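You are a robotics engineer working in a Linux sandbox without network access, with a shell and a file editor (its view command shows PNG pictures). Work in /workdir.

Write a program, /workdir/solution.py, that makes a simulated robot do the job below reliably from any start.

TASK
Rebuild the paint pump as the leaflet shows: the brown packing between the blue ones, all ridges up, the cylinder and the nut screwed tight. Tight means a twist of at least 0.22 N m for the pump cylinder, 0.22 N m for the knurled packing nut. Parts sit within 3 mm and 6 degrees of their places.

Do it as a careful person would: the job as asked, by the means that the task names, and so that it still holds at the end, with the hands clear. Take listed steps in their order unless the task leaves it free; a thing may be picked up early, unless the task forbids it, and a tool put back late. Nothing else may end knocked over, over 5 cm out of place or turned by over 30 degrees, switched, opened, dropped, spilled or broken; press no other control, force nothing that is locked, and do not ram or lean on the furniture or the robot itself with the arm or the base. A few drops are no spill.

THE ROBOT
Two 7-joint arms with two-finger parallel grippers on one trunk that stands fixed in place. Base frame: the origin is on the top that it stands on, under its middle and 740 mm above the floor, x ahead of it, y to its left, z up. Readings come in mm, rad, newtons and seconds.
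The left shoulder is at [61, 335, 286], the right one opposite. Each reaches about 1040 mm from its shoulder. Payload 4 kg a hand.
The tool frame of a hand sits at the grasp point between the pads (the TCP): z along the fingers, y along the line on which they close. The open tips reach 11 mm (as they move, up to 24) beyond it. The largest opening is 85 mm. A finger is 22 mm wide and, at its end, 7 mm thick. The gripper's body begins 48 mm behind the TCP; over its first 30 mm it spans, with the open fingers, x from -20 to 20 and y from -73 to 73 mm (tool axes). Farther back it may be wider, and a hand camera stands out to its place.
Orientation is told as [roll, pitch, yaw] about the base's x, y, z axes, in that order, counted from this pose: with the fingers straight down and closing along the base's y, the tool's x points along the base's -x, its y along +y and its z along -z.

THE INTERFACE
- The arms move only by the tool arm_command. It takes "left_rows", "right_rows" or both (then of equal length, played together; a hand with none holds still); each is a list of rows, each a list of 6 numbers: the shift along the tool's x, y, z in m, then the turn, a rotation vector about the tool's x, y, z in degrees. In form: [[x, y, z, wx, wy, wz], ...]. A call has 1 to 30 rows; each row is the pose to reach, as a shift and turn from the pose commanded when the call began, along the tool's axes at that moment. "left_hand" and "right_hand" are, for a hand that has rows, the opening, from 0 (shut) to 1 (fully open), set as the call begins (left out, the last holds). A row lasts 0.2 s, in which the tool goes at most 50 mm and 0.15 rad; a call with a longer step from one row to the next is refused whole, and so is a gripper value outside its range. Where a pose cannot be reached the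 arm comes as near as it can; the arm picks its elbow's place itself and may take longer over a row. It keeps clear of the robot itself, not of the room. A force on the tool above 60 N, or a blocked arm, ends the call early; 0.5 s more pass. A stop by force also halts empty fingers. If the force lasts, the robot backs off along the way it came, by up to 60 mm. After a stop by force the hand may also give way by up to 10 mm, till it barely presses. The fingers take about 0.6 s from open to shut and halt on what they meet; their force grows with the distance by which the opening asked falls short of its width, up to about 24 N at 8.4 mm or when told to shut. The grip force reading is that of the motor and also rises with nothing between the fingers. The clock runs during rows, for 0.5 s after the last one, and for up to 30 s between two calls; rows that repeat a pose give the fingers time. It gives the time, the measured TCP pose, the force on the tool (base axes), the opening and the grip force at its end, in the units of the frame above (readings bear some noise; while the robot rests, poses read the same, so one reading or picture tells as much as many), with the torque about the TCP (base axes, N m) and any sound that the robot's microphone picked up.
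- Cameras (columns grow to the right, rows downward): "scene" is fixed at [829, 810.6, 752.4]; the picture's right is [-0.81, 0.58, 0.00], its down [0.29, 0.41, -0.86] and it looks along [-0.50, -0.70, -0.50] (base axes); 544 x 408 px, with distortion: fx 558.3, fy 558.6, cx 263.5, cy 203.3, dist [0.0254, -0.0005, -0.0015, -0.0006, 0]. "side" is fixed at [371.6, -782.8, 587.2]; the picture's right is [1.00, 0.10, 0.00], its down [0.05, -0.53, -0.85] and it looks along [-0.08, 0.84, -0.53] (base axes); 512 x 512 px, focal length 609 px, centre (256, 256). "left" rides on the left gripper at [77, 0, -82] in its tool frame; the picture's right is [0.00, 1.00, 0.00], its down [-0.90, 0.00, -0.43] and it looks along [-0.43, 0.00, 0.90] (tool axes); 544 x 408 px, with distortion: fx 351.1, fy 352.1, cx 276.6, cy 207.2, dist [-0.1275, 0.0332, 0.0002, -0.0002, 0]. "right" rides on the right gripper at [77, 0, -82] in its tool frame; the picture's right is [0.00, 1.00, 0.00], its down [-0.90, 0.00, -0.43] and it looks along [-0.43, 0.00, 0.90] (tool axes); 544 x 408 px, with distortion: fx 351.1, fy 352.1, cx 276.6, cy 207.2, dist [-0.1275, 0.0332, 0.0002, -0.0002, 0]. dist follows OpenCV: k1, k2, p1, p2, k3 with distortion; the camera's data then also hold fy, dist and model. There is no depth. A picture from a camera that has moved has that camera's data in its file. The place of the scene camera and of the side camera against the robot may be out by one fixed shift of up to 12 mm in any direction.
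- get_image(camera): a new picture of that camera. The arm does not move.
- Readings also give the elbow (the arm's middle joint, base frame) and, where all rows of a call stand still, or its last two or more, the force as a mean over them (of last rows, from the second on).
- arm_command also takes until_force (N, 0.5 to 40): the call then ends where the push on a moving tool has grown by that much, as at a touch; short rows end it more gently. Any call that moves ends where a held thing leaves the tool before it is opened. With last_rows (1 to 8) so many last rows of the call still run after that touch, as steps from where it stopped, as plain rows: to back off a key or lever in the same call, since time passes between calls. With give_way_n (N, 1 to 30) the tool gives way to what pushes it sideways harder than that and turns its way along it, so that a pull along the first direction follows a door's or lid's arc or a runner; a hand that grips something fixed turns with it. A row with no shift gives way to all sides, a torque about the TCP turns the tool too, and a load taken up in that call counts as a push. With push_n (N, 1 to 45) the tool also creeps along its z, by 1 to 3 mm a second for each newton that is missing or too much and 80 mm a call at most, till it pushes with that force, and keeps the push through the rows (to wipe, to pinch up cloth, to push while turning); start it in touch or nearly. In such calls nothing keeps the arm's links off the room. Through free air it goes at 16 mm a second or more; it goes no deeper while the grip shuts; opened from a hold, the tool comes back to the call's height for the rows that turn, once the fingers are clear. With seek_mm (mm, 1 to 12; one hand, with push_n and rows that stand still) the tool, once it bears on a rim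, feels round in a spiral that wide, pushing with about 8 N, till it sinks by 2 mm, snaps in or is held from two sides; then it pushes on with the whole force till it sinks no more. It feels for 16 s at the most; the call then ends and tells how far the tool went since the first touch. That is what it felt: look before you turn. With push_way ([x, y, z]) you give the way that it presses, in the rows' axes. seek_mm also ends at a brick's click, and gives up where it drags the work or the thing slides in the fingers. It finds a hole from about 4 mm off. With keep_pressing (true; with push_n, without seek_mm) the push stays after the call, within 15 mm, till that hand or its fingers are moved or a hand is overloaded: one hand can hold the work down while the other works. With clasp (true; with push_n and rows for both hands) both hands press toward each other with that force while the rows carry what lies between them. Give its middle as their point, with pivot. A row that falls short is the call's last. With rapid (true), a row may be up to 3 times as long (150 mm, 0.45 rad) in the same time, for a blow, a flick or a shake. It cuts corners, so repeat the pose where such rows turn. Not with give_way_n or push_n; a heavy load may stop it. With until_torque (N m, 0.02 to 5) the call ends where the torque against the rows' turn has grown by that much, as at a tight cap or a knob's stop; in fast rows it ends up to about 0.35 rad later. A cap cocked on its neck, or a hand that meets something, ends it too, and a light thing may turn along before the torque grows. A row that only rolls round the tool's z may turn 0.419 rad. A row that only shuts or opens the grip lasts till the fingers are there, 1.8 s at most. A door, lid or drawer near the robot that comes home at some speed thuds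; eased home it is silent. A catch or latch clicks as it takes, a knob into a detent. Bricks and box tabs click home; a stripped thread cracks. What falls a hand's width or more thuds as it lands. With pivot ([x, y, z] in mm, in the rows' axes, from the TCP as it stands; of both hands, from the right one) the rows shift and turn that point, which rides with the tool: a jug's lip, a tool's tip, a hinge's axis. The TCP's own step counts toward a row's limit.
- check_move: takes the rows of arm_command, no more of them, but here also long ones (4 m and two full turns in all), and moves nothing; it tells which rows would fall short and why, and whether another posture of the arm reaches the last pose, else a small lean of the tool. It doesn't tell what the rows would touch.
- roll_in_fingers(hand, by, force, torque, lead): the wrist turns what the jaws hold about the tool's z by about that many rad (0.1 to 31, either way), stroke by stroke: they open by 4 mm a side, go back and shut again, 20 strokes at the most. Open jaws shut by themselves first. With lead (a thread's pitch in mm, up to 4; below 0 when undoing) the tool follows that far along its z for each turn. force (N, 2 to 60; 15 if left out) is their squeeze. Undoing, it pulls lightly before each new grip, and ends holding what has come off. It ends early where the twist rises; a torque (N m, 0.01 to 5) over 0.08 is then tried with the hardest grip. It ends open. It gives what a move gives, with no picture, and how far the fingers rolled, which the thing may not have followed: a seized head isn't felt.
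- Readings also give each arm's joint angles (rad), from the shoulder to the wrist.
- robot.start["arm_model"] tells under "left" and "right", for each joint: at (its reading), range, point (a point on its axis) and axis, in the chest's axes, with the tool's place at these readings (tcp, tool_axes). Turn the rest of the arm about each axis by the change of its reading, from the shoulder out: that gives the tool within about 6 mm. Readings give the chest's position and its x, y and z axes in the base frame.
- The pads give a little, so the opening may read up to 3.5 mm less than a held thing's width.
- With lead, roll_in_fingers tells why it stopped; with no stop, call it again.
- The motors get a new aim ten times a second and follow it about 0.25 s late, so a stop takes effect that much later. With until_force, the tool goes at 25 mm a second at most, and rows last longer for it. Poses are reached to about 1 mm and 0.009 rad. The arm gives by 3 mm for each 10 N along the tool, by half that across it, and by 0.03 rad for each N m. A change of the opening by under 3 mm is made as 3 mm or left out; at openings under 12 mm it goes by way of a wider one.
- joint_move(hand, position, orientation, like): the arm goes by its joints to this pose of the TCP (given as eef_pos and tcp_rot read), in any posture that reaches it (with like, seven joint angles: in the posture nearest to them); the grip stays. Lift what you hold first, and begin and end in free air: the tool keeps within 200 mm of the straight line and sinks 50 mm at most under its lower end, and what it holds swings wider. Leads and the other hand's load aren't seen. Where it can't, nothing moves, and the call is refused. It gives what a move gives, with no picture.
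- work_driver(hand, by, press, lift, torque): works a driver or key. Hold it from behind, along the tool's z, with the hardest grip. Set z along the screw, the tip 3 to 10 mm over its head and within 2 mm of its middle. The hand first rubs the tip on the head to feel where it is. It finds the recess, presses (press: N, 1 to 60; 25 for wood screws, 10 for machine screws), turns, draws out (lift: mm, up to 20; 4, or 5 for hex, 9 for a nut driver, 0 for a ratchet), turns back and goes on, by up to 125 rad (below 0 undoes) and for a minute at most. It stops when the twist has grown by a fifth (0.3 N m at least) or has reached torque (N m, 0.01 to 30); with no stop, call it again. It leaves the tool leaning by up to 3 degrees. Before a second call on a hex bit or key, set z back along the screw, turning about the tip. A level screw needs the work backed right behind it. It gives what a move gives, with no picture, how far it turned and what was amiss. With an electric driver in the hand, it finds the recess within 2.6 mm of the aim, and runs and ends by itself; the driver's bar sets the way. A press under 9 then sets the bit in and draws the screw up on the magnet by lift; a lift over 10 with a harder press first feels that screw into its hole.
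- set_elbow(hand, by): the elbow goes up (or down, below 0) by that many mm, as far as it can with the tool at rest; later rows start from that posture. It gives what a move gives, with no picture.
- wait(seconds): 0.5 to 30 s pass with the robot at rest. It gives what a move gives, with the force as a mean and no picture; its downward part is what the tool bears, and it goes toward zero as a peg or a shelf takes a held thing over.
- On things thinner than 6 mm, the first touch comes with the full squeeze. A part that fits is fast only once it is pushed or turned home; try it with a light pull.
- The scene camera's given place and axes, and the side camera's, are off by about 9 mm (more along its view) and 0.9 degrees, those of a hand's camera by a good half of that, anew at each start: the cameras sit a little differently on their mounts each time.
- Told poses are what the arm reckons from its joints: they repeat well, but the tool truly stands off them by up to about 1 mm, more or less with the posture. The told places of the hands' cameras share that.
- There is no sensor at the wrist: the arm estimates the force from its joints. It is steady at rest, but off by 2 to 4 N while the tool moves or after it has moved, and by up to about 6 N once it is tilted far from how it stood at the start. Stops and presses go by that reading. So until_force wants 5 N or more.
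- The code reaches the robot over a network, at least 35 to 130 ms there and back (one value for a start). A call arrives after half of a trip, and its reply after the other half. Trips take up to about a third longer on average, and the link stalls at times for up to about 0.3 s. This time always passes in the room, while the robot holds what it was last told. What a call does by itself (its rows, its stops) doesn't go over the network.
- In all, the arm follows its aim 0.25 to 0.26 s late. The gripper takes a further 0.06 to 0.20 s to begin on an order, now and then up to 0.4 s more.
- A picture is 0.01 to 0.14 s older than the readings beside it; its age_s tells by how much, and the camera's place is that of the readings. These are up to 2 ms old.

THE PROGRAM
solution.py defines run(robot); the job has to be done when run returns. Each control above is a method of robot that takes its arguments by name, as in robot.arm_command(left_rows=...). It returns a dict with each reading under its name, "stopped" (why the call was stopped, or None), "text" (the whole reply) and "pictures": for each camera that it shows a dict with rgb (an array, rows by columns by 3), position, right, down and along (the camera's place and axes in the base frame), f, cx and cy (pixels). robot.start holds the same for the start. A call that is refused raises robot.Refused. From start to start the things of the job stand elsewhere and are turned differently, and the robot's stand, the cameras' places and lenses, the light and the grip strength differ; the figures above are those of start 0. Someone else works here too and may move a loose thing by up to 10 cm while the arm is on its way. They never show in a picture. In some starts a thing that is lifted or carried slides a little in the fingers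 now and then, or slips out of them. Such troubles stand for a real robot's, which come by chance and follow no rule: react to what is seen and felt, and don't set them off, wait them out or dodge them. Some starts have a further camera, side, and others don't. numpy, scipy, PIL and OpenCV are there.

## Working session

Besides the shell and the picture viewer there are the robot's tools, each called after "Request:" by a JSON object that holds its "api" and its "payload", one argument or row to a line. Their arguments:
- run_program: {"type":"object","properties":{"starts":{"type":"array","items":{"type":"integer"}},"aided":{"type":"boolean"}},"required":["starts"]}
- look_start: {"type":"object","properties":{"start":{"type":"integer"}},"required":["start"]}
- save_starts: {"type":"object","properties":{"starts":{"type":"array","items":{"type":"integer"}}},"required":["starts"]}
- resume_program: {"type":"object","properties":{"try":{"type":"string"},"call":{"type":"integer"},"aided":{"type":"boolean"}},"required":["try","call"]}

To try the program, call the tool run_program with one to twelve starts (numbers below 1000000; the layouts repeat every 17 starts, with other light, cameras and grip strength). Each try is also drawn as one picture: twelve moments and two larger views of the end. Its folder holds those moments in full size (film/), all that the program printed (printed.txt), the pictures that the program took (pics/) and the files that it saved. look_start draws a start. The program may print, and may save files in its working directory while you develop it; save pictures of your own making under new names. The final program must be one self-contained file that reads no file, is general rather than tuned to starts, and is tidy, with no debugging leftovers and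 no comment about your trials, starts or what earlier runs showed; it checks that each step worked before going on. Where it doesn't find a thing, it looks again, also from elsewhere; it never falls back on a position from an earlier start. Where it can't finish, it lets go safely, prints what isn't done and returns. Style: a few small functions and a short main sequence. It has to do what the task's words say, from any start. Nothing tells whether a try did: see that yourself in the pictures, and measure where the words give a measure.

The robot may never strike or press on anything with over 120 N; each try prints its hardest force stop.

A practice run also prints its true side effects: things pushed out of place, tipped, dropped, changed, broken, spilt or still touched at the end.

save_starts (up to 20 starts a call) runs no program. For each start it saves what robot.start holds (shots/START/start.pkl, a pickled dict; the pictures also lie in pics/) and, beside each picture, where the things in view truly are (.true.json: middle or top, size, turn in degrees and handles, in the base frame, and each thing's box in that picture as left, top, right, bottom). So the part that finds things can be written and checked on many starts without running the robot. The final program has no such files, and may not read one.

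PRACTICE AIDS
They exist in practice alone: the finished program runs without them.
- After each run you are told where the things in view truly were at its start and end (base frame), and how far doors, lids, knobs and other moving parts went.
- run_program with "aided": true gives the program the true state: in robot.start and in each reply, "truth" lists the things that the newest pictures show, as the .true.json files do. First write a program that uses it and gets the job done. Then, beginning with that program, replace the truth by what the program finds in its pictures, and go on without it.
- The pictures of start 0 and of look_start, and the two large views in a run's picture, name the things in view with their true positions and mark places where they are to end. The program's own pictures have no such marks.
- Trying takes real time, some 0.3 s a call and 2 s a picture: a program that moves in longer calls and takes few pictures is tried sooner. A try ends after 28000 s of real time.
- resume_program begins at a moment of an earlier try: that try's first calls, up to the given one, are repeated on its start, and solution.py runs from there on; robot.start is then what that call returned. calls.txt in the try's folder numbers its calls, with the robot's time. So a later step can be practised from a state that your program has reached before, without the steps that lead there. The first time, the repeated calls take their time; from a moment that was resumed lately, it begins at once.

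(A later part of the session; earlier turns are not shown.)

```bash
cd /workdir; ls; wc -l dev/src/*.py; cat mk.sh; cat dev/src/g_survey.py
```

```text
dev
mk.sh
mont.py
pics
runs
shots
solution.py
start0
   80 dev/src/a_head.py
  230 dev/src/b_vision.py
   96 dev/src/c_arm.py
  118 dev/src/d_plan.py
   49 dev/src/e_parts.py
  199 dev/src/f_cell.py
  349 dev/src/g_survey.py
  317 dev/src/h_job.py
 1438 total
#!/bin/bash
# ./mk.sh [dev]  : build solution.py from the sources (+ stdin); dev adds the logging wrapper
cd /workdir; cat dev/src/[a-h]_*.py - > /tmp/sol.py
if [ "$1" = dev ]; then cat /tmp/sol.py dev/log.py > solution.py; else grep -v '^ *note(' /tmp/sol.py > solution.py; fi
python3 -c "import ast;ast.parse(open('solution.py').read())"


# ---------------------------------------------------------------- finding things

OVERHEAD, SLANTS = (0.0, -0.22, -CAMERA_TILT), (0.0, 0.15)  # the hand's leans for looking


def is_teal(colours):
    red, green, blue = np.moveaxis(colours, -1, 0)
    return (green > 1.3 * red) & (blue > 1.1 * red) & (green > blue)


def vise_guess(view):
    """The place of the largest teal patch in a picture."""
    count, _, stats, middles = cv2.connectedComponentsWithStats(is_teal(view.blurred).astype(np.uint8))
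    return at(view.on_level(middles[1 + stats[1:, cv2.CC_STAT_AREA].argmax()], 12), 0) if count > 1 else None


def plate_bearing(view, vise):
    """The bearing of the short sides of the vise's plate, which stands square to the bench."""
    def share(side, margin):
        steps = np.linspace(-1, 1, 21)[:, None]
        deep, long = (57 + margin) * toward(side), (70 + margin) * toward(side + np.pi / 2)
        rim = np.vstack([steps * deep + long, steps * deep - long, steps * long + deep, steps * long - deep])
        return is_teal(view.colours(at(vise, 8) + rim)).mean()

    return max(circle(360)[:180], key=lambda side: sum(share(side, -m) - share(side, m) for m in (2, 4, 7)))


def calibrate(arm):
    """Look at the empty housing from several sides to learn how the camera sits and where the pump is."""
    def stances(side, distance, turn, off):
        return arm.viewpoints(at(foot, 45), distance, SLANTS, [side + turn], off)

    tour = ((300, 0, (0, 0)), (260, -0.9, (0.4, -0.3)), (185, -0.9, (-0.3, -0.1)),
            (260, 0.9, (-0.4, -0.3)), (185, 0.9, (0.35, -0.1)), (180, 0, (0, 0)))
    foot, views, edges = arm.cell.vise, [], []
    side = min(SIDES, key=lambda side: sum(min([s.cost for s in stances(side, *stop)] + [20]) for stop in tour))
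    for stop in tour:
        with suppress(NoWay):
            arm.travel([s for turn in (0, -0.3, 0.3, -0.6, 0.6) for s in stances(side + turn, *stop)[:1]])
            view = arm.look()
            fix = locate(view, HOUSING, foot, 15 if views else 35, rise=16 if len(views) < 2 else 4)
            if fix.score > 0.5:
                views.append(view)
                edges.append(view.edges_near(HOUSING, fix.foot, fix.axes, 2))
                arm.mount, foot, misfit = solve_mount(views, edges, arm.mount, foot)
            note('cal', fix.foot, round(fix.score, 2), arm.mount[:3], np.degrees(arm.mount[3:]), foot, views and round(misfit, 3))
    if len(views) < 4 or misfit > 1.2:
        raise Trouble(f"the {arm.hand} camera can't make out the housing")
    arm.mount, arm.pump, _ = solve_mount(views, [v.edges_near(HOUSING, foot, np.eye(3), 1.5) for v in views], arm.mount, foot)
    note('calibrated', arm.hand, arm.mount[:3], np.degrees(arm.mount[3:]), arm.pump, _)
    return views


def leaflet_edge(views, vise, facing):
    """The best fit of the leaflet's front edge, white behind dark, across a bearing: score, middle, bearing."""
    depths, offsets = np.arange(110, 320, 3.0), np.arange(-450, 451, 10.0)
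    points = vise + depths[:, None, None] * toward(facing) + offsets[:, None] * toward(facing + np.pi / 2)
    votes = []
    for view in views:
        light = view.colours(points).min(axis=2)
        step = np.log(np.maximum(light[3:-1], light[4:]) / np.maximum(light[:-4], light[1:-3]))
        votes.append(np.nan_to_num(np.clip(step, 0, 0.6) - 0.2))
    score = cv2.blur(np.sum(votes, axis=0).clip(-0.2, 0.4), (43, 1))
    row, column = np.unravel_index(score.argmax(), score.shape)
    return score[row, column], points[row + 2, column], facing


def circles(view, shape, level, middle, reach, count=10):
    """The places near middle where a picture shows a circle like the top of a shape whose foot is at level."""
    radius, height = shape.edges[0]
    steps = np.arange(-reach - radius, reach + radius, 1.2)
    points = at(middle, level + height) + steps[:, None, None] * LEFT + steps[:, None] * AHEAD
    pixels = view.project(points).astype(np.float32)
    plan = cv2.remap(view.smooth, pixels[..., 0], pixels[..., 1], cv2.INTER_LINEAR)
    slope = cv2.Sobel(plan, -1, 1, 0, scale=0.125) + 1j * cv2.Sobel(plan, -1, 0, 1, scale=0.125)
    turn = (slope ** 2).sum(axis=2) / ((np.abs(slope) ** 2).sum(axis=2) + 16) * view.shows(pixels)
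    n = int(radius / 1.2) + 3
    offset = 1.2 * (np.arange(-n, n + 1) + 1j * np.arange(-n, n + 1)[:, None])
    kernel = np.exp(2j * np.angle(offset) - (np.abs(offset) - radius) ** 2)
    score = cv2.filter2D(turn.real.copy(), -1, kernel.real) + cv2.filter2D(turn.imag.copy(), -1, kernel.imag)
    peaks = np.argwhere((score == cv2.dilate(score, np.ones((9, 9)))) & (score > 0.15 * np.abs(kernel).sum()))
    return [at(points[i, j], level) for i, j in sorted(peaks, key=lambda peak: -score[tuple(peak)])[:count]]


def likeness(view, part, foot, axes=np.eye(3)):
    """How well the colour round a part's top agrees with its own, from 0 to 1. Glare pales it."""
    radius, height = part.shape.edges[0]
    top = foot + (height - 1.5 * length(axes[2, :2])) * axes[:, 2]
    colours, inside = (np.log(view.colours(top + r * toward(circle(32)) @ axes.T)) for r in (radius - 2.5, radius - 7))
    if part.tint is BLACK:
        return float(((inside - colours).mean(axis=1) > 0.35).sum() / max((~np.isnan(colours[:, 0])).sum(), 12))
    tints, tint = -np.diff(colours[~np.isnan(colours[:, 0])]), np.array(part.tint)
    nearest = np.clip(tints @ tint / (tint @ tint), 0.25 if part.tint == GOLD else 0.6, 1.5)[:, None] * tint
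    return float(np.exp(-(length(tints - nearest) / 0.2) ** 2).sum() / max(len(tints), 12))


def evidence(views, part, foot, axes=np.eye(3), reach=2, count=2):
    """How well the count best of some views bear out a part's outline and colour in a pose."""
    def score(view):
        outline = view.match(part.shape if axes[2, 2] > 0.8 else part.shape.fallen, foot, reach, axes)[0]
        if part is SEAT:  # seen edge on, it looks like any grey strip
            outline = min(outline, 0.45 + 1.2 * abs(unit(view.eye - foot) @ axes[:, 2]))
        return outline if part is ROD else outline * min(0.3 + 0.9 * likeness(view, part, foot, axes), 1)

    scores = [score(view) for view in views if view.shows(view.project(foot + part.shape.height * axes[:, 2]))]
    return np.mean(sorted(scores + [0.3] * (len(scores) < count) + [0, 0])[-count:])


def sightings(views, part, vise):
    """The places round the vise where the views may show a part, as rows of x, y, z and score, the best first."""
    found = [np.zeros(4)]
    for foot in (foot for view in views for foot in circles(view, part.shape, part.laid, vise, 420)):
        if apart(foot, vise) > 55 and all(apart(foot, other) > 2 for other in found):
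            found.append(np.r_[foot, evidence(views, part, foot)])
    return np.array(sorted(found, key=lambda row: -row[3]))


def match_board(board, seen):
    """Lay a board's pattern over the sightings of its parts; gives their mean score and each part's foot."""
    best, clear = (0, {}), [part for part in board if part in seen]
    for anchor in clear:
        for x, y, _, _ in seen[anchor][:3]:
            feet = {part: [x, y, part.laid] + spin(UP, circle(720)) @ at(np.subtract(place, board[anchor]), 0)
                    for part, place in board.items()}
            score = np.mean([(seen[part][:, 3] * np.exp(-(length(feet[part][:, None] - seen[part][:, :3]) / 5) ** 2)).max(axis=1)
                             for part in clear], axis=0)
            if score.max() > best[0]:
                best = score.max(), {part: feet[part][score.argmax()] for part in board}
    return best


def glance(arm, point, distance, leans=OVERHEAD, sides=SIDES):
    """A view of a point, in a list that is empty if the arm can't get there."""
    with suppress(NoWay):
        arm.travel(arm.viewpoints(point, distance, leans, sides))
        return [arm.look()]
    return []


def views_round(arm, point, distance, leans):
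    """Views of a point from up to three sides, one after the other."""
    sides = SIDES
    for _ in range(3):
        for view in glance(arm, point, distance, leans, sides):
            yield view
            sides = sides[np.cos(sides - bearing(view.tool_axes[:, 0])) < 0.6]


def look_over(cell, point, distance):
    """Views of a point from several sides, slanting if they can be, by the arm that worked last or else the other."""
    for leans, arm in product((SLANTS, (-0.15, -0.3, -0.9)), (cell.busy, cell.busy.other)):
        if apart(point, SHOULDER[arm.hand]) < 750:
            arm.other.park()
            arm.grip(85)
            cell.busy = arm
            views = list(views_round(arm, point, distance, leans))
            if len(views) > 1:
                return views
    return []


def find_vise(cell):
    """Find the housing; gives the arm that saw it, its view and the bearing of the plate."""
    for camera in ("scene", "side", "left", "right"):
        guess = vise_guess(View(cell.robot.start["pictures"][camera])) if camera in cell.robot.start["pictures"] else None
        if guess is not None:
            arm = min(cell.arms.values(), key=lambda arm: apart(SHOULDER[arm.hand], guess) + apart(arm.tcp, guess))
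            cell.vise = guess
            for view in glance(arm, guess, 430):
                fix = locate(view, HOUSING, guess, 70, rise=12)
                note('vise', guess, fix.foot, fix.score)
                if fix.score > 0.55:
                    cell.vise = at(fix.foot, 0)
                    return arm, view, plate_bearing(view, fix.foot)
    raise Trouble("the vise is not to be seen")


def find_leaflet(cell, views, plate):
    """The leaflet stands between the vise and the wall; both are to be kept clear of."""
    fits = [leaflet_edge(views, cell.vise, plate + half + turn) for half in (0, np.pi) for turn in np.linspace(-0.4, 0.4, 41)]
    score, middle, facing = max(fits, key=lambda fit: fit[0])
    note('leaflet', score, middle, np.degrees(facing), np.degrees(plate))
    if score > 0.15:
        cell.back = toward(plate) * np.sign(np.cos(facing - plate))
        half, slope = 215 * toward(facing + np.pi / 2), 0.58 * toward(facing) + UP
        cell.leaflet = np.vstack([beads(middle - half + z * slope, middle + half + z * slope, 16) + [*12 * toward(facing), 0]
                                  for z in np.arange(0, 266, 26.0)])
    return score > 0.15


def find_parts(cell, views):
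    """Note the missing parts that some views show. The ball and the rod are too faint; they are found by their board."""
    for group in [*BOARDS, [CYLINDER], [NUT]]:
        seen = {part: sightings(views, part, cell.vise) for part in group if part not in (BALL, ROD, *cell.laid)}
        if seen:
            best = seen[list(seen)[0]][0]
            score, feet = match_board(group, seen) if len(group) > 1 else (best[3], {group[0]: best[:3]})
            note('parts', round(float(score), 2), {p.name[-8:]: f.round().tolist() for p, f in feet.items()})
            if score > (0.45 if len(group) > 1 else 0.6):
                cell.laid.update(feet)
                cell.loose.update({part: Fix(foot) for part, foot in feet.items()})


def blind_spot(cell, views, tried):
    """The middle of the piece of bench round the vise that the views show least."""
    steps = product(np.arange(-200, 161, 40), np.arange(-400, 401, 40))
    points = at(cell.vise, 40) + np.array(list(steps)) @ [cell.back, np.cross(UP, cell.back)]
    seen = sum(view.shows(view.project(points)) & (length(points - view.eye) < 600) for view in views)
    want = 0.5 ** (seen + 2 * sum(length(points - place) < 130 for place in tried))
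    want *= np.exp(-(length(points - cell.vise) / 400) ** 2)
    return points[((length(points[:, None] - points) < 130) @ want).argmax()]


def survey(cell):
    """Find the vise, the leaflet and the parts, and calibrate both hands' cameras."""
    arm, view, plate = find_vise(cell)
    views, tried = [view], []
    for turn, reach in product((0, 0.7, -0.7, 1.4), (230, -230)):
        views += glance(arm, cell.vise + reach * toward(plate + np.pi / 2 + turn), 400)
        if len(views) > 2 and find_leaflet(cell, views, plate):
            break
    else:
        raise Trouble("the leaflet is not to be seen")
    arm.other.park()
    views += calibrate(arm)[:4]
    cell.vise = arm.pump
    for view in views:
        view.remount(arm.mount)
    find_leaflet(cell, views, plate)
    find_parts(cell, views)
    arm.park()
    calibrate(arm.other)
    cell.busy = arm.other
    while len(cell.laid) < len(PARTS):
        if len(tried) > 7:
            raise Trouble(f"the {next(part.name for part in PARTS if part not in cell.laid)} is not to be seen")
        tried.append(blind_spot(cell, views, tried))
        note('blind', tried[-1])
        views += look_over(cell, tried[-1], 350)
        find_parts(cell, views)


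# ---------------------------------------------------------------- finding a part that has fallen or was moved

def guesses(view, part, middle, reach):
    """Poses on the bench near middle in which a view may show a part: on either end, or on its side."""
    shape, found = part.shape, []
    for foot in circles(view, shape, 0, middle, reach):
        found.append(Fix(foot))
        if part in (NUT, CYLINDER):
            found.append(Fix(view.on_level(view.project(foot + shape.edges[0, 1] * UP), shape.height), DOWN))
    tiles = np.arange(-reach + min(reach, 50), reach, 100)
    for side, x, y in product([] if part in (BALL, SEAL) else circle(24 + 0.4 * shape.height), tiles, tiles):
        axes = spin(UP, side) @ spin(LEFT, np.pi / 2)
        centre = at(middle + [x, y, 0], shape.radius)
        if (np.abs(view.project(centre) - view.middle) < view.size / 2).all():
            shift = view.match(shape.fallen, centre - shape.height / 2 * axes[:, 2], min(reach, 55), axes)[1]
            found.append(Fix(view.on_level(view.project(centre) + shift, centre[2]) - shape.height / 2 * axes[:, 2], axes))
    return sorted(found, key=lambda fix: -evidence([view], part, fix.foot, fix.axes))


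def identify(views, part, middle, reach):
    """The poses near middle in which some views show something like a part, the clearest first.
    A level pose is preferred to one that fits a little better."""
    def weigh(centre, axes, lean):
        shape = part.shape if axes[2, 2] > 0.1 else part.shape.fallen
        fix = refine(views, shape, centre - shape.height / 2 * axes[:, 2], 3, lean, axes)
        score = evidence(views, part, fix.foot, fix.axes, 0, 3) + 0.06 * (lean == 0)
        return fix._replace(score=score * (fix.foot[2] - shape.depth(fix.up) > -5))

    found = []
    for view in views:
        tried = []
        for guess in guesses(view, part, middle, reach):
            centre, axes = part.middle(guess), guess.axes
            if len(tried) < 6 and all(apart(centre, other) > 8 or up @ guess.up < 0.8 for other, up in tried):
                tried.append((centre, guess.up))
                ray = (view.eye - centre) / (view.eye - centre)[2]
                rise = max(range(0, 40, 3), key=lambda rise: evidence(views, part, guess.foot + rise * ray, axes))
                leans = (0,) if part is BALL else (0, 0.3) if abs(guess.up[2]) > 0.5 else (0.3,)
                found += [weigh(centre + rise * ray, axes, lean) for lean in leans]
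    if found and part is not BALL:
        best = max(found, key=lambda fix: fix.score)
        found += [weigh(part.middle(best), turn @ best.axes, 0.3) for turn in turned(0.35 * toward(circle(8)))]
    return sorted(found, key=lambda fix: -fix.score)


def on_its_head(views, part, fix):
    """Whether a part whose ends have the same outline shows its underside. The guide has a cross on top;
    the crease round a packing or a gland stands over the rim on a ridge and lies under it in a groove."""
    def light(view, radius, rise=0.0):
        points = (part.shape.height + rise) * UP + radius * toward(circle(64))
        return np.log(view.colours(fix.foot + points @ fix.axes.T).sum(axis=1))

    def crease(rise):
        steps = np.nan_to_num([light(view, 11.1, rise) - light(view, 10.1, rise) for view in views])
        return 0.02 + np.abs(gaussian_filter1d(steps, 2, mode="wrap")).mean()

    note('ends', part.name, [round(float(np.nanmean(light(v, 0) - light(v, 11.5))), 2) for v in views], np.log(crease(1.2) / crease(-1.2)), [round(np.degrees(np.arccos(unit(v.eye - fix.foot) @ fix.up))) for v in views])
    if part is GUIDE:
        return np.nanmean([light(view, 0) - light(view, 11.5) for view in views]) < -0.4
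    return np.log(crease(1.2) / crease(-1.2)) < {GREEN: 0.2, BRASS: -0.25}.get(part, 0)


def at_rest(views, part, fix, last):
    """A pose with the right end up, at the height of what it rests on. On its side, a part whose ends look alike
    is taken to point as it last did."""
    if part in (GUIDE, GREEN, BLUE, BROWN, TOP_BLUE, BRASS):
        if on_its_head(views, part, fix) if fix.tilt < 1 else fix.up @ last.up < 0:
            fix = fix._replace(foot=fix.foot + part.shape.height * fix.up, axes=fix.axes @ DOWN)
    gap = min(fix.foot[2] - part.shape.depth(fix.up) - np.array([0, BOARD_TOP, part.laid]), key=abs)
    return fix._replace(foot=fix.foot - gap * (abs(gap) < 4.5) * UP)


def search(cell, part, tried):
    """Look closely where a part was last, then at what resembles it farther and farther from there.
    The pump and the places of other parts don't count, and places that were tried count for less."""
    def merit(fix):
        middle = part.middle(fix)
        if apart(middle, cell.vise) < 50 or any(apart(middle, place) < 15 for place in taken):
            return 0
        return fix.score - 0.1 * sum(apart(middle, place) < 15 for place in tried)

    taken = [lie.foot for other, lie in cell.loose.items() if other is not part]
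    taken += [foot for other, foot in cell.laid.items() if other is not part and other.laid > BOARD_TOP]
    last = cell.loose[part]
    best, seen_in, leads, checked = last._replace(score=0), [], [last], []
    places = at(last.foot, 10) + np.vstack([r * toward(circle(n)) for r, n in ((0, 1), (200, 6), (380, 10))])
    for place, enough in zip([*places, None], [0.66, *np.linspace(0.56, 0.5, 7), *[0.5] * 10]):
        for lead in leads:
            middle = part.middle(lead)
            if (lead is last or merit(best) < min(merit(lead) + 0.15, 0.66)) and all(apart(middle, p) > 15 for p in checked):
                cell.loose[part] = lead
                checked.append(middle)
                views = look_over(cell, at(middle, max(middle[2], 10)), 175 + part.shape.height / 2)
                for fix in identify(views, part, middle, 30):
                    if merit(fix) > merit(best):
                        best, seen_in = fix, views
                note('close', part.name, middle.round(), round(lead.score, 2), len(views), part.middle(best), best.tilt, round(best.score, 2), round(merit(best), 2))
        if merit(best) > enough - 0.1 * (part is CYLINDER):
            cell.loose[part] = at_rest(seen_in, part, best, last)
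            note('found', part.name, part.middle(cell.loose[part]), cell.loose[part].up)
            return
        if place is None or cell.state["clock"] > cell.deadline:
            raise Trouble(f"the {part.name} is not to be found")
        leads = [fix for fix in identify(look_over(cell, place, 300), part, place, 150) if merit(fix) > 0.38]
        note('wide', part.name, place.round(), [(part.middle(f).round().tolist(), round(float(f.score), 2)) for f in leads[:1]], len(leads))
```

```bash
cd /workdir; cat dev/src/a_head.py dev/src/c_arm.py dev/src/d_plan.py dev/src/e_parts.py
```

```text
"""Rebuild the paint pump in the leaflet's order. Lengths are in mm, angles in rad."""
from collections import namedtuple
from contextlib import suppress
from functools import cached_property
from itertools import islice, product

import cv2
import numpy as np
from scipy.ndimage import gaussian_filter1d
from scipy.optimize import least_squares
from scipy.spatial.transform import Rotation

AHEAD, LEFT, UP = np.eye(3)
DOWN = np.diag([-1.0, 1.0, -1.0])  # the tool's axes at roll = pitch = yaw = 0
CHANCE = np.random.default_rng(0)


class Trouble(Exception):
    """A step that could not be done."""


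class NoWay(Trouble):
    """An arm can't get to a place."""


class Lost(Trouble):
    """A part is not where it was taken to be."""


class Slipped(Trouble):
    """A part has left the fingers."""


def turned(vector):
    return Rotation.from_rotvec(vector).as_matrix()


def spin(axis, angle):
    return turned(np.multiply.outer(angle, axis))


def pointing(up):
    """Axes whose third points along up."""
    return spin(UP, bearing(up)) @ spin(LEFT, np.arctan2(np.hypot(*up[:2]), up[2]))


def wrap(angle):
    return (angle + np.pi) % (2 * np.pi) - np.pi


def length(v):
    return np.linalg.norm(v, axis=-1)


def unit(v):
    return v / length(v)[..., None]


def circle(n):
    """n angles all round."""
    return np.linspace(0, 2 * np.pi, int(n), endpoint=False)


def toward(angle):
    """The level unit vector with this bearing."""
    return np.stack([np.cos(angle), np.sin(angle), 0 * angle], axis=-1)


def at(place, z):
    """The point at height z over a place."""
    return np.array([place[0], place[1], z], float)


def apart(a, b):
    """Distance in plan."""
    return float(np.hypot(a[0] - b[0], a[1] - b[1]))


def bearing(v):
    return float(np.arctan2(v[1], v[0]))


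# ---------------------------------------------------------------- the arms' geometry

UPPER_ARM, FOREARM, HAND = 420.8, 314.4, 309.5
JOINT_LIMITS = np.array([3.054, 2.199, 3.054, 2.53, 3.054, 2.042, 3.054])
JOINT_EASE = np.array([2.5, 1.7, 2.4, 2.4, 2.2, 1.7, 1.5])  # beyond these the elbow is apt to swing
SHOULDER = {"left": np.array([60.0, 330, 286]), "right": np.array([60.0, -330, 286])}
SENSE = {"left": np.array([-1.0, 1, 1, 1, 1, 1, 1]), "right": np.array([1.0, 1, -1, 1, -1, 1, -1])}
SWIVELS = np.linspace(-0.9, 0.9, 13)
CAMERA = np.array([77.0, 0, -82])
CAMERA_TILT = 0.4456
CAMERA_AXES = spin(LEFT, -CAMERA_TILT) @ spin(UP, np.pi / 2)  # right, down and along, in the tool's frame


def tip_reach(width):
    """How far the fingertips stand beyond the TCP at an opening."""
    return np.sqrt(57.15 ** 2 - (width / 2 - 5.3) ** 2) - 33.05


def hand_axes(side, lean=0.0):
    """Fingers down, the camera toward the bearing side, the hand's top leaning that way by lean."""
    return spin(UP, side - np.pi) @ spin(LEFT, -lean) @ DOWN


def hand_boxes(width):
    """The fingers, the gripper and its camera: lowest and highest corners in the tool's frame."""
    y = width / 2
    return np.array([[[-11, -y - 9, -15], [11, y + 9, 24]], [[-20, -y - 34, -80], [20, y + 34, -15]],
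                     [[-30, -45, -95], [30, 45, -78]], [[-38, -38, -145], [38, 38, -90]],
                     [[30, -18, -125], [98, 18, -76]], [[-56, -22, -122], [-30, 22, -80]],
                     [[0, -46, -170], [78, 46, -138]]])


def skeleton(hand, joints):
    """Elbow, wrist, TCP and tool axes of postures."""
    a = (joints * SENSE[hand]).T
    upper = spin(UP, a[0]) @ spin(LEFT, a[1])
    fore = upper @ spin(UP, a[2]) @ spin(LEFT, a[3])
    axes = fore @ spin(UP, a[4]) @ spin(LEFT, a[5]) @ spin(UP, a[6] + np.pi)
    elbow = SHOULDER[hand] + UPPER_ARM * upper[..., 2]
    wrist = elbow + FOREARM * fore[..., 2]
    return elbow, wrist, wrist + HAND * axes[..., 2], axes


def postures(hand, tcp, axes):
    """The joint angles for a pose, by the elbow's swivel and by the eight ways to bend the arm."""
    reach = tcp - HAND * axes[:, 2] - SHOULDER[hand]
    span, line = length(reach), unit(reach)
    over = unit(UP - line[2] * line)
    along = (UPPER_ARM ** 2 - FOREARM ** 2 + span ** 2) / (2 * span)
    upper = along * line + np.sqrt(UPPER_ARM ** 2 - along ** 2) * (
        np.outer(np.cos(SWIVELS), over) + np.outer(np.sin(SWIVELS), np.cross(line, over)))
    frame, angles = np.tile(np.eye(3), (len(SWIVELS), 1, 1)), []
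    for link in (upper, reach - upper, axes[:, 2], -axes[:, 0]):
        x, y, z = (link[..., None] * frame).sum(axis=1).T
        angles += [np.arctan2(y, x), np.arctan2(np.hypot(x, y), z)]
        frame = frame @ spin(UP, angles[-2]) @ spin(LEFT, angles[-1])
    flips = np.array(list(product((0, 1), repeat=3))) @ np.eye(7)[1::2]
    shifts = np.pi * (np.roll(flips, 1, axis=1) + np.roll(flips, -1, axis=1))
    return wrap(np.array(angles[:7]).T[:, None] * (1 - 2 * flips) + shifts) * SENSE[hand]


def beads(a, b, radius):
    """Spheres (x, y, z, radius) that fill a rod from a to b."""
    n = int(length(np.subtract(b, a)) / (0.8 * radius)) + 2
    return np.c_[np.linspace(a, b, n), np.full(n, radius)]


def arm_beads(hand, joints):
    elbow, wrist, tcp, axes = skeleton(hand, joints)
    return np.vstack([beads(SHOULDER[hand], elbow, 56), beads(elbow, wrist, 54), beads(wrist, tcp - 170 * axes[:, 2], 50),
                      beads(tcp - 170 * axes[:, 2], tcp - 40 * axes[:, 2], 75), beads(tcp, tcp + axes @ CAMERA, 45)])


# The mast with a fence behind it, so that the arms pass in front; its foot; the arms' own feet.
TRUNK = np.vstack([beads([-6, 0, 100], [-110, 0, 1000], 23), beads([-85, 0, 80], [-85, 0, 90], 40),
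                   *(beads([x, 0, 300], [x - 60, 0, 800], 40) for x in (-120, -260)),
                   *(beads([66, y, 98], [-60, y, 84], 10) for y in (-17, 0, 17)),
                   *(beads(at(p, 22), at(0.6 * p, 62), 23) for p in 31 * toward(circle(9))),
                   *(beads(at(p, 0), p, 52) for p in SHOULDER.values())])


def rod_gap(a, b, radius, spheres):
    """The least distances from rods to a set of spheres."""
    offset, along = spheres[:, :3] - a[:, None], (b - a)[:, None]
    share = np.clip((offset * along).sum(axis=2) / (1e-6 + (along * along).sum(axis=2)), 0, 1)
    return (length(offset - share[..., None] * along) - spheres[:, 3]).min(axis=1) - radius


def hand_gap(tcp, axes, width, spheres):
    """The least distances from the hand, in several poses, to a set of spheres."""
    near = spheres[(length(spheres[:, :3] - tcp[:, None]) - spheres[:, 3]).min(axis=0) < 230]
    local, boxes = ((near[:, :3] - tcp[:, None]) @ axes)[:, :, None], hand_boxes(width)
    outside = np.maximum(np.maximum(boxes[:, 0] - local, local - boxes[:, 1]), 0)
    return (length(outside) - near[:, 3:]).min(axis=(1, 2), initial=60)


# ---------------------------------------------------------------- keeping clear

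Load = namedtuple("Load", "foot up low high radius width")  # a held thing and a rod that holds it, in the tool's frame
Stance = namedtuple("Stance", "cost tcp axes joints")
NO_LOAD = Load(*np.zeros((4, 3)), 0.0, 0.0)
NO_STANCE = Stance(np.inf, None, None, None)
SIDES = circle(24)


def ranked(stances):
    return sorted((stance for stance in stances if stance.cost < np.inf), key=lambda stance: stance.cost)


class Space:
    """Where an arm may go: clear of things and of its mate, the other arm (both given as spheres),
    and of the wall and its shelf behind the vise."""

    def __init__(self, hand, things, mate, vise, back, width, load):
        self.hand, self.spheres = hand, np.vstack([things, mate])
        self.berth = np.vstack([mate + [0, 0, 0, 14], beads(at(mate[0], 0), mate[0, :3], 57)])  # which the robot insists on
        self.vise, self.back, self.width, self.load = vise, back, width, load

    def wall_gap(self, points, radius):
        room = 490 - (points - self.vise) @ self.back
        return np.minimum(room, 0.53 * room + 0.85 * (634 - points[:, 2])) - radius

    def arm_gaps(self, elbow, wrist):
        shoulder = SHOULDER[self.hand]
        return np.c_[rod_gap(shoulder + 0.4 * (elbow - shoulder), elbow, 58, self.spheres),
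                     rod_gap(elbow, wrist, 56, self.spheres), self.wall_gap(elbow, 60)]

    def hand_gaps(self, tcp, axes):
        wrist, flange = tcp - HAND * axes[..., 2], tcp - 170 * axes[..., 2]
        _, _, low, high, radius, _ = self.load
        wall = [self.wall_gap(wrist, 55), self.wall_gap(tcp - 50 * axes[..., 2], 75), self.wall_gap(tcp + axes @ CAMERA, 30)]
        return np.c_[rod_gap(wrist, flange, 50, self.spheres), hand_gap(tcp, axes, self.width, self.spheres),
                     rod_gap(tcp + axes @ low, tcp + axes @ high, radius, self.spheres), np.min(wall, axis=0),
                     15 + 3 * hand_gap(tcp, axes, 72, self.berth)]

    def stance(self, poses, now):
        """The easiest posture for the first of some poses, from which the others can be reached."""
        def crowding(gaps):
            return np.where(gaps < 3, np.inf, (np.maximum(30 - gaps, 0) / 10) ** 2).sum(axis=-1)

        tcp, axes = (np.array(column) for column in zip(*poses))
        spans = length(tcp - HAND * axes[..., 2] - SHOULDER[self.hand])
        if spans.min() < 258 or spans.max() > 722:
            return NO_STANCE
        gaps = self.hand_gaps(tcp, axes)
        gaps[1:][-2:, 2] = 30  # a load may touch things where it lies
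        cost = crowding(gaps.min(axis=0)) + (max(spans.max() - 690, 0) / 20) ** 2
        if cost == np.inf:
            return NO_STANCE
        first, last = postures(self.hand, *poses[0]), postures(self.hand, *poses[-1])
        gaps = [self.arm_gaps(*skeleton(self.hand, joints[:, 0])[:2]) for joints in (first, last)]
        cost = cost + crowding(np.minimum(*gaps)) + SWIVELS ** 2
        nearest = np.abs(wrap(first[:, :, None] - last[:, None])).sum(axis=3).argmin(axis=2)
        last = first + wrap(np.take_along_axis(last, nearest[..., None], 1) - first)
        bent = np.maximum(np.abs(first), np.abs(last))
        strain = np.where(bent > JOINT_LIMITS - 0.05, np.inf, 3 * np.maximum(bent - JOINT_EASE, 0) ** 2)
        cost = cost[:, None] + strain.sum(axis=2) + 0.25 * np.abs(first - now).sum(axis=2)
        cost[(first * now < 0)[..., [3, 5]].any(axis=2) | (np.abs(first - now)[..., [2, 4]] > 3).any(axis=2)] = np.inf
        cost[np.abs((first * SENSE[self.hand])[..., [0, 2]].sum(axis=2)) > 3] = np.inf  # wound round its own back
        over, here = (self.wall_gap(skeleton(self.hand, joints[None])[0], 60) for joints in (0 * now, now))
        if over < min(here, 20):  # no headroom to swing the elbow over the shoulder
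            cost[first[..., 1] * now[1] < 0] = np.inf
        best = np.unravel_index(cost.argmin(), cost.shape)
        return Stance(cost[best], *poses[0], first[best])

    def gaps(self, joints):
        """How far each piece of the arm stays from things on its way, and the hand from the boards."""
        elbow, wrist, tcp, axes = skeleton(self.hand, joints)
        height = np.minimum(tcp[:, 2] - 70, (tcp + axes @ self.load.low)[:, 2] - self.load.radius - 35)
        return np.c_[self.hand_gaps(tcp, axes), self.arm_gaps(elbow, wrist), height]

    def free(self, start, end):
        """Whether the way by the joints from one posture to another is clear; its ends may be close to things."""
        share = np.linspace(0, 1, int(np.abs(end - start).max() / 0.05) + 3)[:, None]
        way = start + share * (end - start)
        _, _, tcp, axes = skeleton(self.hand, way)
        stray = length(np.cross(tcp - tcp[0], unit(tcp[-1] - tcp[0] + 1e-6)))
        tilts = np.arccos(-axes[:, 2, 2].clip(-1, 1))
        if stray.max() > 170 or tcp[:, 2].min() < tcp[[0, -1], 2].min() - 35 or tilts.max() > max(0.5, *tilts[[0, -1]]) + 0.15:
            return False
        gaps = self.gaps(way)
        return (gaps > (1 - share) * np.minimum(gaps[0], 25) + share * np.minimum(gaps[-1], 25) - 7).all()

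    def routes(self, start, goal):
        """Clear ways from one posture to another, as lists of postures; the shortest come first."""
        if self.free(start, goal):
            yield [goal]
        n = 2500
        share = np.clip(CHANCE.uniform(-0.3, 1.3, (n, 1)), 0, 1)
        stops = start + share * (goal - start) + CHANCE.normal(0, 1, (n, 7)) * CHANCE.uniform(0.05, 0.5, (n, 1))
        stops[:, 6] += CHANCE.normal(0, 0.5, n)
        stops = stops[(np.abs(stops) < JOINT_LIMITS - 0.1).all(axis=1) & (np.abs(stops[:, [3, 5]]) > 0.45).all(axis=1)]
        stops = stops[skeleton(self.hand, stops)[3][:, 2, 2] < -np.cos(0.45)]
        gaps = self.gaps(np.vstack([start, goal, stops]))
        nodes = np.vstack([start, goal, stops[(gaps[2:] > np.minimum(gaps[:2].min(axis=0) + 15, 25)).all(axis=1)]])
        change = np.abs(nodes[:, None] - nodes)
        costs = (0.5 + change.max(axis=2) + 0.3 * change.sum(axis=2)) * (1 - np.eye(len(nodes)))
        ways, spent, offers = {0: []}, np.zeros(len(nodes)), np.full_like(costs, np.inf)
        offers[0, 2:] = costs[0, 2:] + 2 * costs[2:, 1]
        for _ in range(600):
            a, b = np.unravel_index(offers.argmin(), offers.shape)
            if offers[a, b] == np.inf:
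                return
            offers[a, b] = np.inf
            if not self.free(nodes[a], nodes[b]):
                continue
            if b == 1:
                yield ways[a] + [goal]
            else:
                ways[b], spent[b] = ways[a] + [nodes[b]], spent[a] + costs[a, b]
                offers[b] = spent[b] + costs[b] + 2 * costs[:, 1]
                offers[:, list(ways)] = np.inf


# ---------------------------------------------------------------- the parts

def ring(inner, height, edges=(2, 1, 3)):
    return Shape([(inner, 0), (13.87, 0), (13.87, height), (inner, height)], edges)


HOUSING = Shape([(6.25, 10), (25.7, 10), (25.7, 37.3), (18, 38), (17.9, 54.2), (14.7, 53.3), (14.6, 38.5), (6.25, 38.5)],
                [4, 2, 5, 7])
CAGE = Shape([(9.15, 0), (13.85, 0), (13.85, 23), (9.15, 23), (0, 22.9), (0, 20), (9.15, 20)], [2, 1, 3], [(13.85, 1, 22)])
BARREL = Shape([(20, 0), (24.6, 0), (24.6, 15), (19.5, 20.5), (19.6, 84), (17.9, 86), (17.9, 104), (15.3, 104),
                (14.5, 103), (14.5, 80), (11, 78), (11, 20), (20, 20)], [6, 2, 3, 4])
PISTON = Shape([(0, 0), (10, 0), (10, 16), (6.8, 16), (6.8, 119.7), (5, 122), (0, 122)], [5, 2, 4])
CAP = Shape([(20, 0), (25, 0), (25, 18), (15, 19), (15, 26), (8.2, 26), (8.2, 16), (20, 16)], [2, 1, 4, 5])
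SEAT_HOLE, BARE_HOLE = ring(5.3, 5.7, [3]), ring(6.25, 0.5, [3])
STEEL, BLACK, COBALT, GOLD = (0.06, 0.12), None, (-0.35, -0.42), (0.27, 1.0)  # log of red/green and of green/blue


class Part(namedtuple("Part", "name shape width grip tint clear laid rim past let_go home")):
    """width: between the fingers; grip: the fingertips' height over its foot; clear: the least score of its
    outline in the pump. The rest are heights of its foot: where it is laid out, first meets the pump,
    is past all that could catch it, is let go, and belongs."""

    opening = property(lambda self: self.width + 13)
    slack = property(lambda self: self.shape.height - self.grip)  # how far it can slide before it falls

    def middle(self, fix):
        return fix.foot + self.shape.height / 2 * fix.up


SEAT = Part("valve seat", ring(5.3, 5.7, (2, 1)), 27.5, 0.3, STEEL, 0.55, 19, 54, 55.5, 52, 38)
BALL = Part("valve ball", MirrorBall(8), 16, 4.5, STEEL, 0.7, 18, 54, 53, 51, 41)
GUIDE = Part("ball guide", CAGE, 27.5, 14, (0.5, 0.9), 0.6, 9, 57, 48, 44, 44)
SEAL = Part("black seal", Torus(23.6, 4), 47, -1, BLACK, 0.55, 19, 67, 43, 39, 38)
CYLINDER = Part("pump cylinder", BARREL, 39, 68, STEEL, 0.62, 0, 67, 52.5, 47, 42)
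ROD = Part("piston rod", PISTON, 13.6, 95, STEEL, 0.3, 9, 146, 77, 72, 72)
GREEN = Part("green gland", ring(7.4, 4), 27.5, -2, (-0.5, 0.58), 0, 19, 194, 185, 153, 124.5)
BLUE = Part("lower blue packing", ring(7.4, 3.6), 27.5, -2, COBALT, 0, 19, 194, 185, 153, 129)
BROWN = Part("brown packing", ring(7.4, 3.6), 27.5, -2, (0.44, 0.52), 0, 19, 194, 185, 153, 133.5)
TOP_BLUE = Part("upper blue packing", ring(7.4, 3.6), 27.5, -2, COBALT, 0, 19, 194, 185, 153, 138)
BRASS = Part("brass gland", ring(7.4, 7), 27.5, -1, GOLD, 0.4, 19, 194, 185, 153, 142.5)
NUT = Part("packing nut", CAP, 50, 7, GOLD, 0.55, 0, 194, 147, 140, 137)
PARTS = [SEAT, BALL, GUIDE, SEAL, CYLINDER, ROD, GREEN, BLUE, BROWN, TOP_BLUE, BRASS, NUT]

# The pegs and sockets of the two boards.
BOARDS = [{SEAT: (70, 0), BALL: (0, 0), GUIDE: (-70, 0), SEAL: (45, 68), ROD: (-45, 70)},
          {GREEN: (65, 0), BLUE: (-65, 70), BROWN: (0, 0), TOP_BLUE: (0, 70), BRASS: (65, 70)}]
BOARD_TOP = 9
```

```bash
cd /workdir; cat dev/src/f_cell.py
```

```text
# ---------------------------------------------------------------- the robot at its bench

class Arm:
    def __init__(self, cell, hand):
        self.cell, self.hand = cell, hand
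        self.aim = self.tcp, self.axes  # the pose last commanded
        self.mount = np.zeros(6)  # the error of the camera's mount
        self.pump = None  # the pump's axis as this arm's own camera and joints tell it
        self.load = NO_LOAD

    def reading(self, name):
        return np.array(self.cell.state[f"{self.hand}_{name}"], float)

    tcp = property(lambda self: self.reading("eef_pos"))
    joints = property(lambda self: self.reading("joint angles"))
    width = property(lambda self: float(self.reading("gripper_width")))
    axes = property(lambda self: Rotation.from_euler("xyz", self.reading("tcp_rot")).as_matrix() @ DOWN)
    other = property(lambda self: self.cell.arms["left" if self.hand == "right" else "right"])

    def call(self, control, **arguments):
        reply = self.cell.state = getattr(self.cell.robot, control)(**arguments)
        if self.width < self.load.width - 5:
            self.load, self.aim = NO_LOAD, (self.tcp, self.axes)
            raise Slipped(f"the part slipped out of the {self.hand} hand")
        return reply

    def space(self, width=None, load=None, without=(), alone=False):
        mate = arm_beads(self.other.hand, self.other.joints)[:1 if alone else None]
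        return Space(self.hand, self.cell.obstacles(without), mate, self.cell.vise, self.cell.back, width or self.width, load or self.load)

    def stances(self, space, way, leans=(0.0,), sides=SIDES):
        """The stances for the poses that way gives for the hand's axes, the easiest first."""
        return ranked(space.stance(way(hand_axes(side, lean)), self.joints) for lean in leans for side in sides)

    def travel(self, stances):
        """Go by the joints, round all that is in the way, to the first stance that can be reached."""
        for stance in stances[:4]:
            for _ in range(3):
                start = self.joints
                for route in islice(self.space().routes(start, stance.joints), 4):
                    if all(self.swing(q, *skeleton(self.hand, q)[2:]) for q in route[:-1]) and \
                            self.swing(stance.joints, stance.tcp, stance.axes):
                        return stance
                    if length(self.joints - start) > 0.05:
                        break
                if length(self.joints - start) <= 0.05:
                    break
        raise NoWay(f"the {self.hand} arm finds no clear way")

    def swing(self, joints, tcp, axes):
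        try:
            self.call("joint_move", hand=self.hand, position=tcp.tolist(), like=joints.tolist(),
                      orientation=Rotation.from_matrix(axes @ DOWN).as_euler("xyz").tolist())
        except self.cell.robot.Refused:
            return False
        there = length(self.tcp - tcp) < 4
        self.aim = (tcp, axes) if there else (self.tcp, self.axes)
        return there

    def through(self, poses, opening=None, **options):
        """Play poses, one to a row; tells whether the call ran to its end."""
        tcp, axes = self.aim
        options[f"{self.hand}_rows"] = [
            [*(p - tcp) @ axes / 1000, *Rotation.from_matrix(axes.T @ a).as_rotvec(degrees=True)] for p, a in poses]
        if opening is not None:
            options[f"{self.hand}_hand"] = float(np.clip(opening / 85, 0, 1))
        try:
            reply = self.call("arm_command", **options)
        except self.cell.robot.Refused as refusal:
            raise NoWay(f"the {self.hand} arm is refused a move") from refusal
        there = not reply["stopped"] and length(self.tcp - poses[-1][0]) < 2.5
        self.aim = poses[-1] if there else (self.tcp, self.axes)
        if not there and "out of reach" in reply["text"]:
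            raise NoWay(f"the {self.hand} arm falls short")
        return not reply["stopped"]

    def move(self, tcp, axes=None, step=30.0, hold=1, **options):
        """Go in a straight line, step mm a row, and rest for hold rows."""
        here, now = self.aim
        turn = np.zeros(3) if axes is None else Rotation.from_matrix(axes @ now.T).as_rotvec()
        n = min(int(max(length(tcp - here) / step, length(turn) / 0.13)) + 1, 30 - hold)
        shares = np.minimum(np.arange(1, n + hold + 1) / n, 1)
        return self.through([(here + s * (tcp - here), turned(s * turn) @ now) for s in shares], **options)

    def settle(self, tcp, within=0.6, **options):
        """Move, and correct what is left in plan."""
        if not self.move(tcp, **options):
            return False
        for _ in range(4):
            if apart(self.tcp, tcp) < within:
                break
            self.move(self.aim[0] + 0.7 * (tcp - self.tcp))
        return True

    def grip(self, opening, rows=3):
        self.through([self.aim] * rows, opening)

    def withdraw(self, opening):
        """Open the fingers and draw them back."""
        self.load = NO_LOAD
        with suppress(NoWay):
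            self.grip(opening)
            self.move(self.aim[0] - 85 * self.aim[1][:, 2], step=20)

    def look(self):
        """A picture from the hand, with the fingers masked out."""
        view = View(self.cell.robot.get_image(camera=self.hand)["pictures"][self.hand])
        view.tcp, view.tool_axes = self.tcp, view.told[1] @ CAMERA_AXES.T
        view.told = view.tcp + view.tool_axes @ CAMERA, view.told[1]
        view.remount(self.mount)
        half, tip = self.width / 2, tip_reach(self.width)
        for side, (x, inner, outer, low, high) in product((-1, 1), (
                (11, half, half + 7, tip - 38, tip), (7, half + 5, half + 18, tip - 38, tip - 8), (20, half + 1, 75, -60, tip - 38))):
            corners = np.array(list(product((-x, x), (side * inner, side * outer), (low, high))))
            pixels = view.project(view.tcp + corners @ view.tool_axes.T)
            cv2.fillConvexPoly(view.free, cv2.convexHull(np.round(pixels).astype(np.int32)), 0)
        view.free = cv2.erode(view.free, np.ones((5, 5), np.uint8))
        return view

    def viewpoints(self, point, distance, leans, sides, off=(0, 0)):
        """Stances with the camera at a distance from a point, which shows off its middle by off."""
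        sight = CAMERA + distance * unit(CAMERA_AXES @ [*off, 1])
        return self.stances(self.space(), lambda axes: [(point - axes @ sight, axes)], leans, sides)

    def park(self):
        """Stand out of the other arm's way to the work that is left."""
        def nearness(joints):
            points = np.vstack(skeleton(self.hand, joints[None])[:3])
            return sum((max(room - min(apart(*pair) for pair in product(points, places)), 0) / 40) ** 2 for places, room in (
                ([self.cell.vise, *(lie.foot for lie in self.cell.loose.values())], 320), ([SHOULDER[self.other.hand]], 700)))

        if nearness(self.joints) > 1:
            space, stances = self.space(), []
            for radius, side in product((280, 380, 480), np.linspace(-1.8, 1.8, 13)):
                tcp = at(SHOULDER[self.hand] + radius * toward(side), 320)
                stances += self.stances(space, lambda axes: [(tcp, axes)], sides=side + np.array([-1.3, 0, 1.3]))[:1]
            better = [s for s in stances if nearness(s.joints) < 0.7 * nearness(self.joints) - 0.5]
            with suppress(NoWay):
                self.travel(ranked(s._replace(cost=s.cost + nearness(s.joints)) for s in better))


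class Cell:
    """The robot, and what it knows of the bench."""

    def __init__(self, robot):
        self.robot, self.state = robot, robot.start
        self.arms = {hand: Arm(self, hand) for hand in SHOULDER}
        self.vise, self.back = np.zeros(3), np.zeros(3)  # the housing's place, and the way to the wall
        self.leaflet = np.zeros((0, 4))
        self.laid = {}  # the feet of the parts as they were laid out
        self.loose = {}  # how the parts lie that are still to fit
        self.missed = np.zeros(3)  # the line on which the fingers last closed in vain
        self.margin = 8  # round the things that lie low
        self.top = HOUSING.height  # of the pump so far
        self.deadline = np.inf  # for the search for a part
        self.busy = None  # the arm that worked last

    def obstacles(self, without=()):
        spheres = [TRUNK, self.leaflet]
        if HOUSING not in without:
            along = np.cross(UP, self.back)
            spheres += [beads(self.vise + 20 * UP, at(self.vise, min(self.top, 146) - 14), 26),
                        beads(at(self.vise, 40), at(self.vise, self.top - 6), 9)]
            spheres += [beads(at(self.vise + d * self.back - w * along, z), at(self.vise + d * self.back + w * along, z), r)
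                        for d, w, z, r in ((-52, 62, 2, 11), (52, 62, 2, 11), (-32, 38, 18, 17), (32, 38, 18, 17))]
        for part, lie in self.loose.items():
            if part not in without:
                radius, height = part.shape.radius, part.shape.height
                spheres.append(beads(lie.foot + (height - 0.8 * radius) * lie.up, lie.foot, radius))
        for part, foot in self.laid.items():
            if part.laid and all(apart(foot, lie.foot) > 35 for lie in self.loose.values()):
                spheres.append([*foot[:2], 6, 20])  # its empty peg
        spheres = np.vstack(spheres)
        spheres[(spheres[:, 2] < 30) & (spheres[:, 3] < 26), 3] += self.margin - 8
        return spheres

    def floor(self, points):
        """The height of what is under some points: the bench, a board or the vise's plate."""
        slabs = [(self.vise, self.back, (57, 70))]
        for middle, end in ((BALL, SEAT), (BROWN, GREEN)):
            along = unit(at(self.laid[end] - self.laid[middle], 0))
            slabs.append((self.laid[middle] + 35 * np.cross(UP, along), along, (105, 70)))
        return BOARD_TOP * np.any([(np.abs((points - middle) @ np.c_[along, np.cross(UP, along)]) < half).all(axis=-1)
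                                   for middle, along, half in slabs], axis=0)

    def free_spots(self, near):
        """Places on the bare bench between the things of the job, the roomiest and nearest first."""
        places = np.array([at(p, 0) for p in (self.vise, *SHOULDER.values(), *self.laid.values())])
        spots = CHANCE.dirichlet(np.full(len(places), 0.1), 1500) @ places
        boards = [[*foot[:2], 0, 55] for part, foot in self.laid.items() if part.laid]
        cramped = [[*shoulder[:2], 50, 170] for shoulder in SHOULDER.values()]
        room = rod_gap(spots + 20 * UP, spots + 100 * UP, 0, np.vstack([self.obstacles(), boards, cramped]))
        merit, chosen = np.minimum(room, 70) - 0.05 * length(spots - near), []
        while len(chosen) < 6:
            chosen.append(spots[merit.argmax()])
            merit -= 50 * (length(spots - chosen[-1]) < 50)
        return chosen
```

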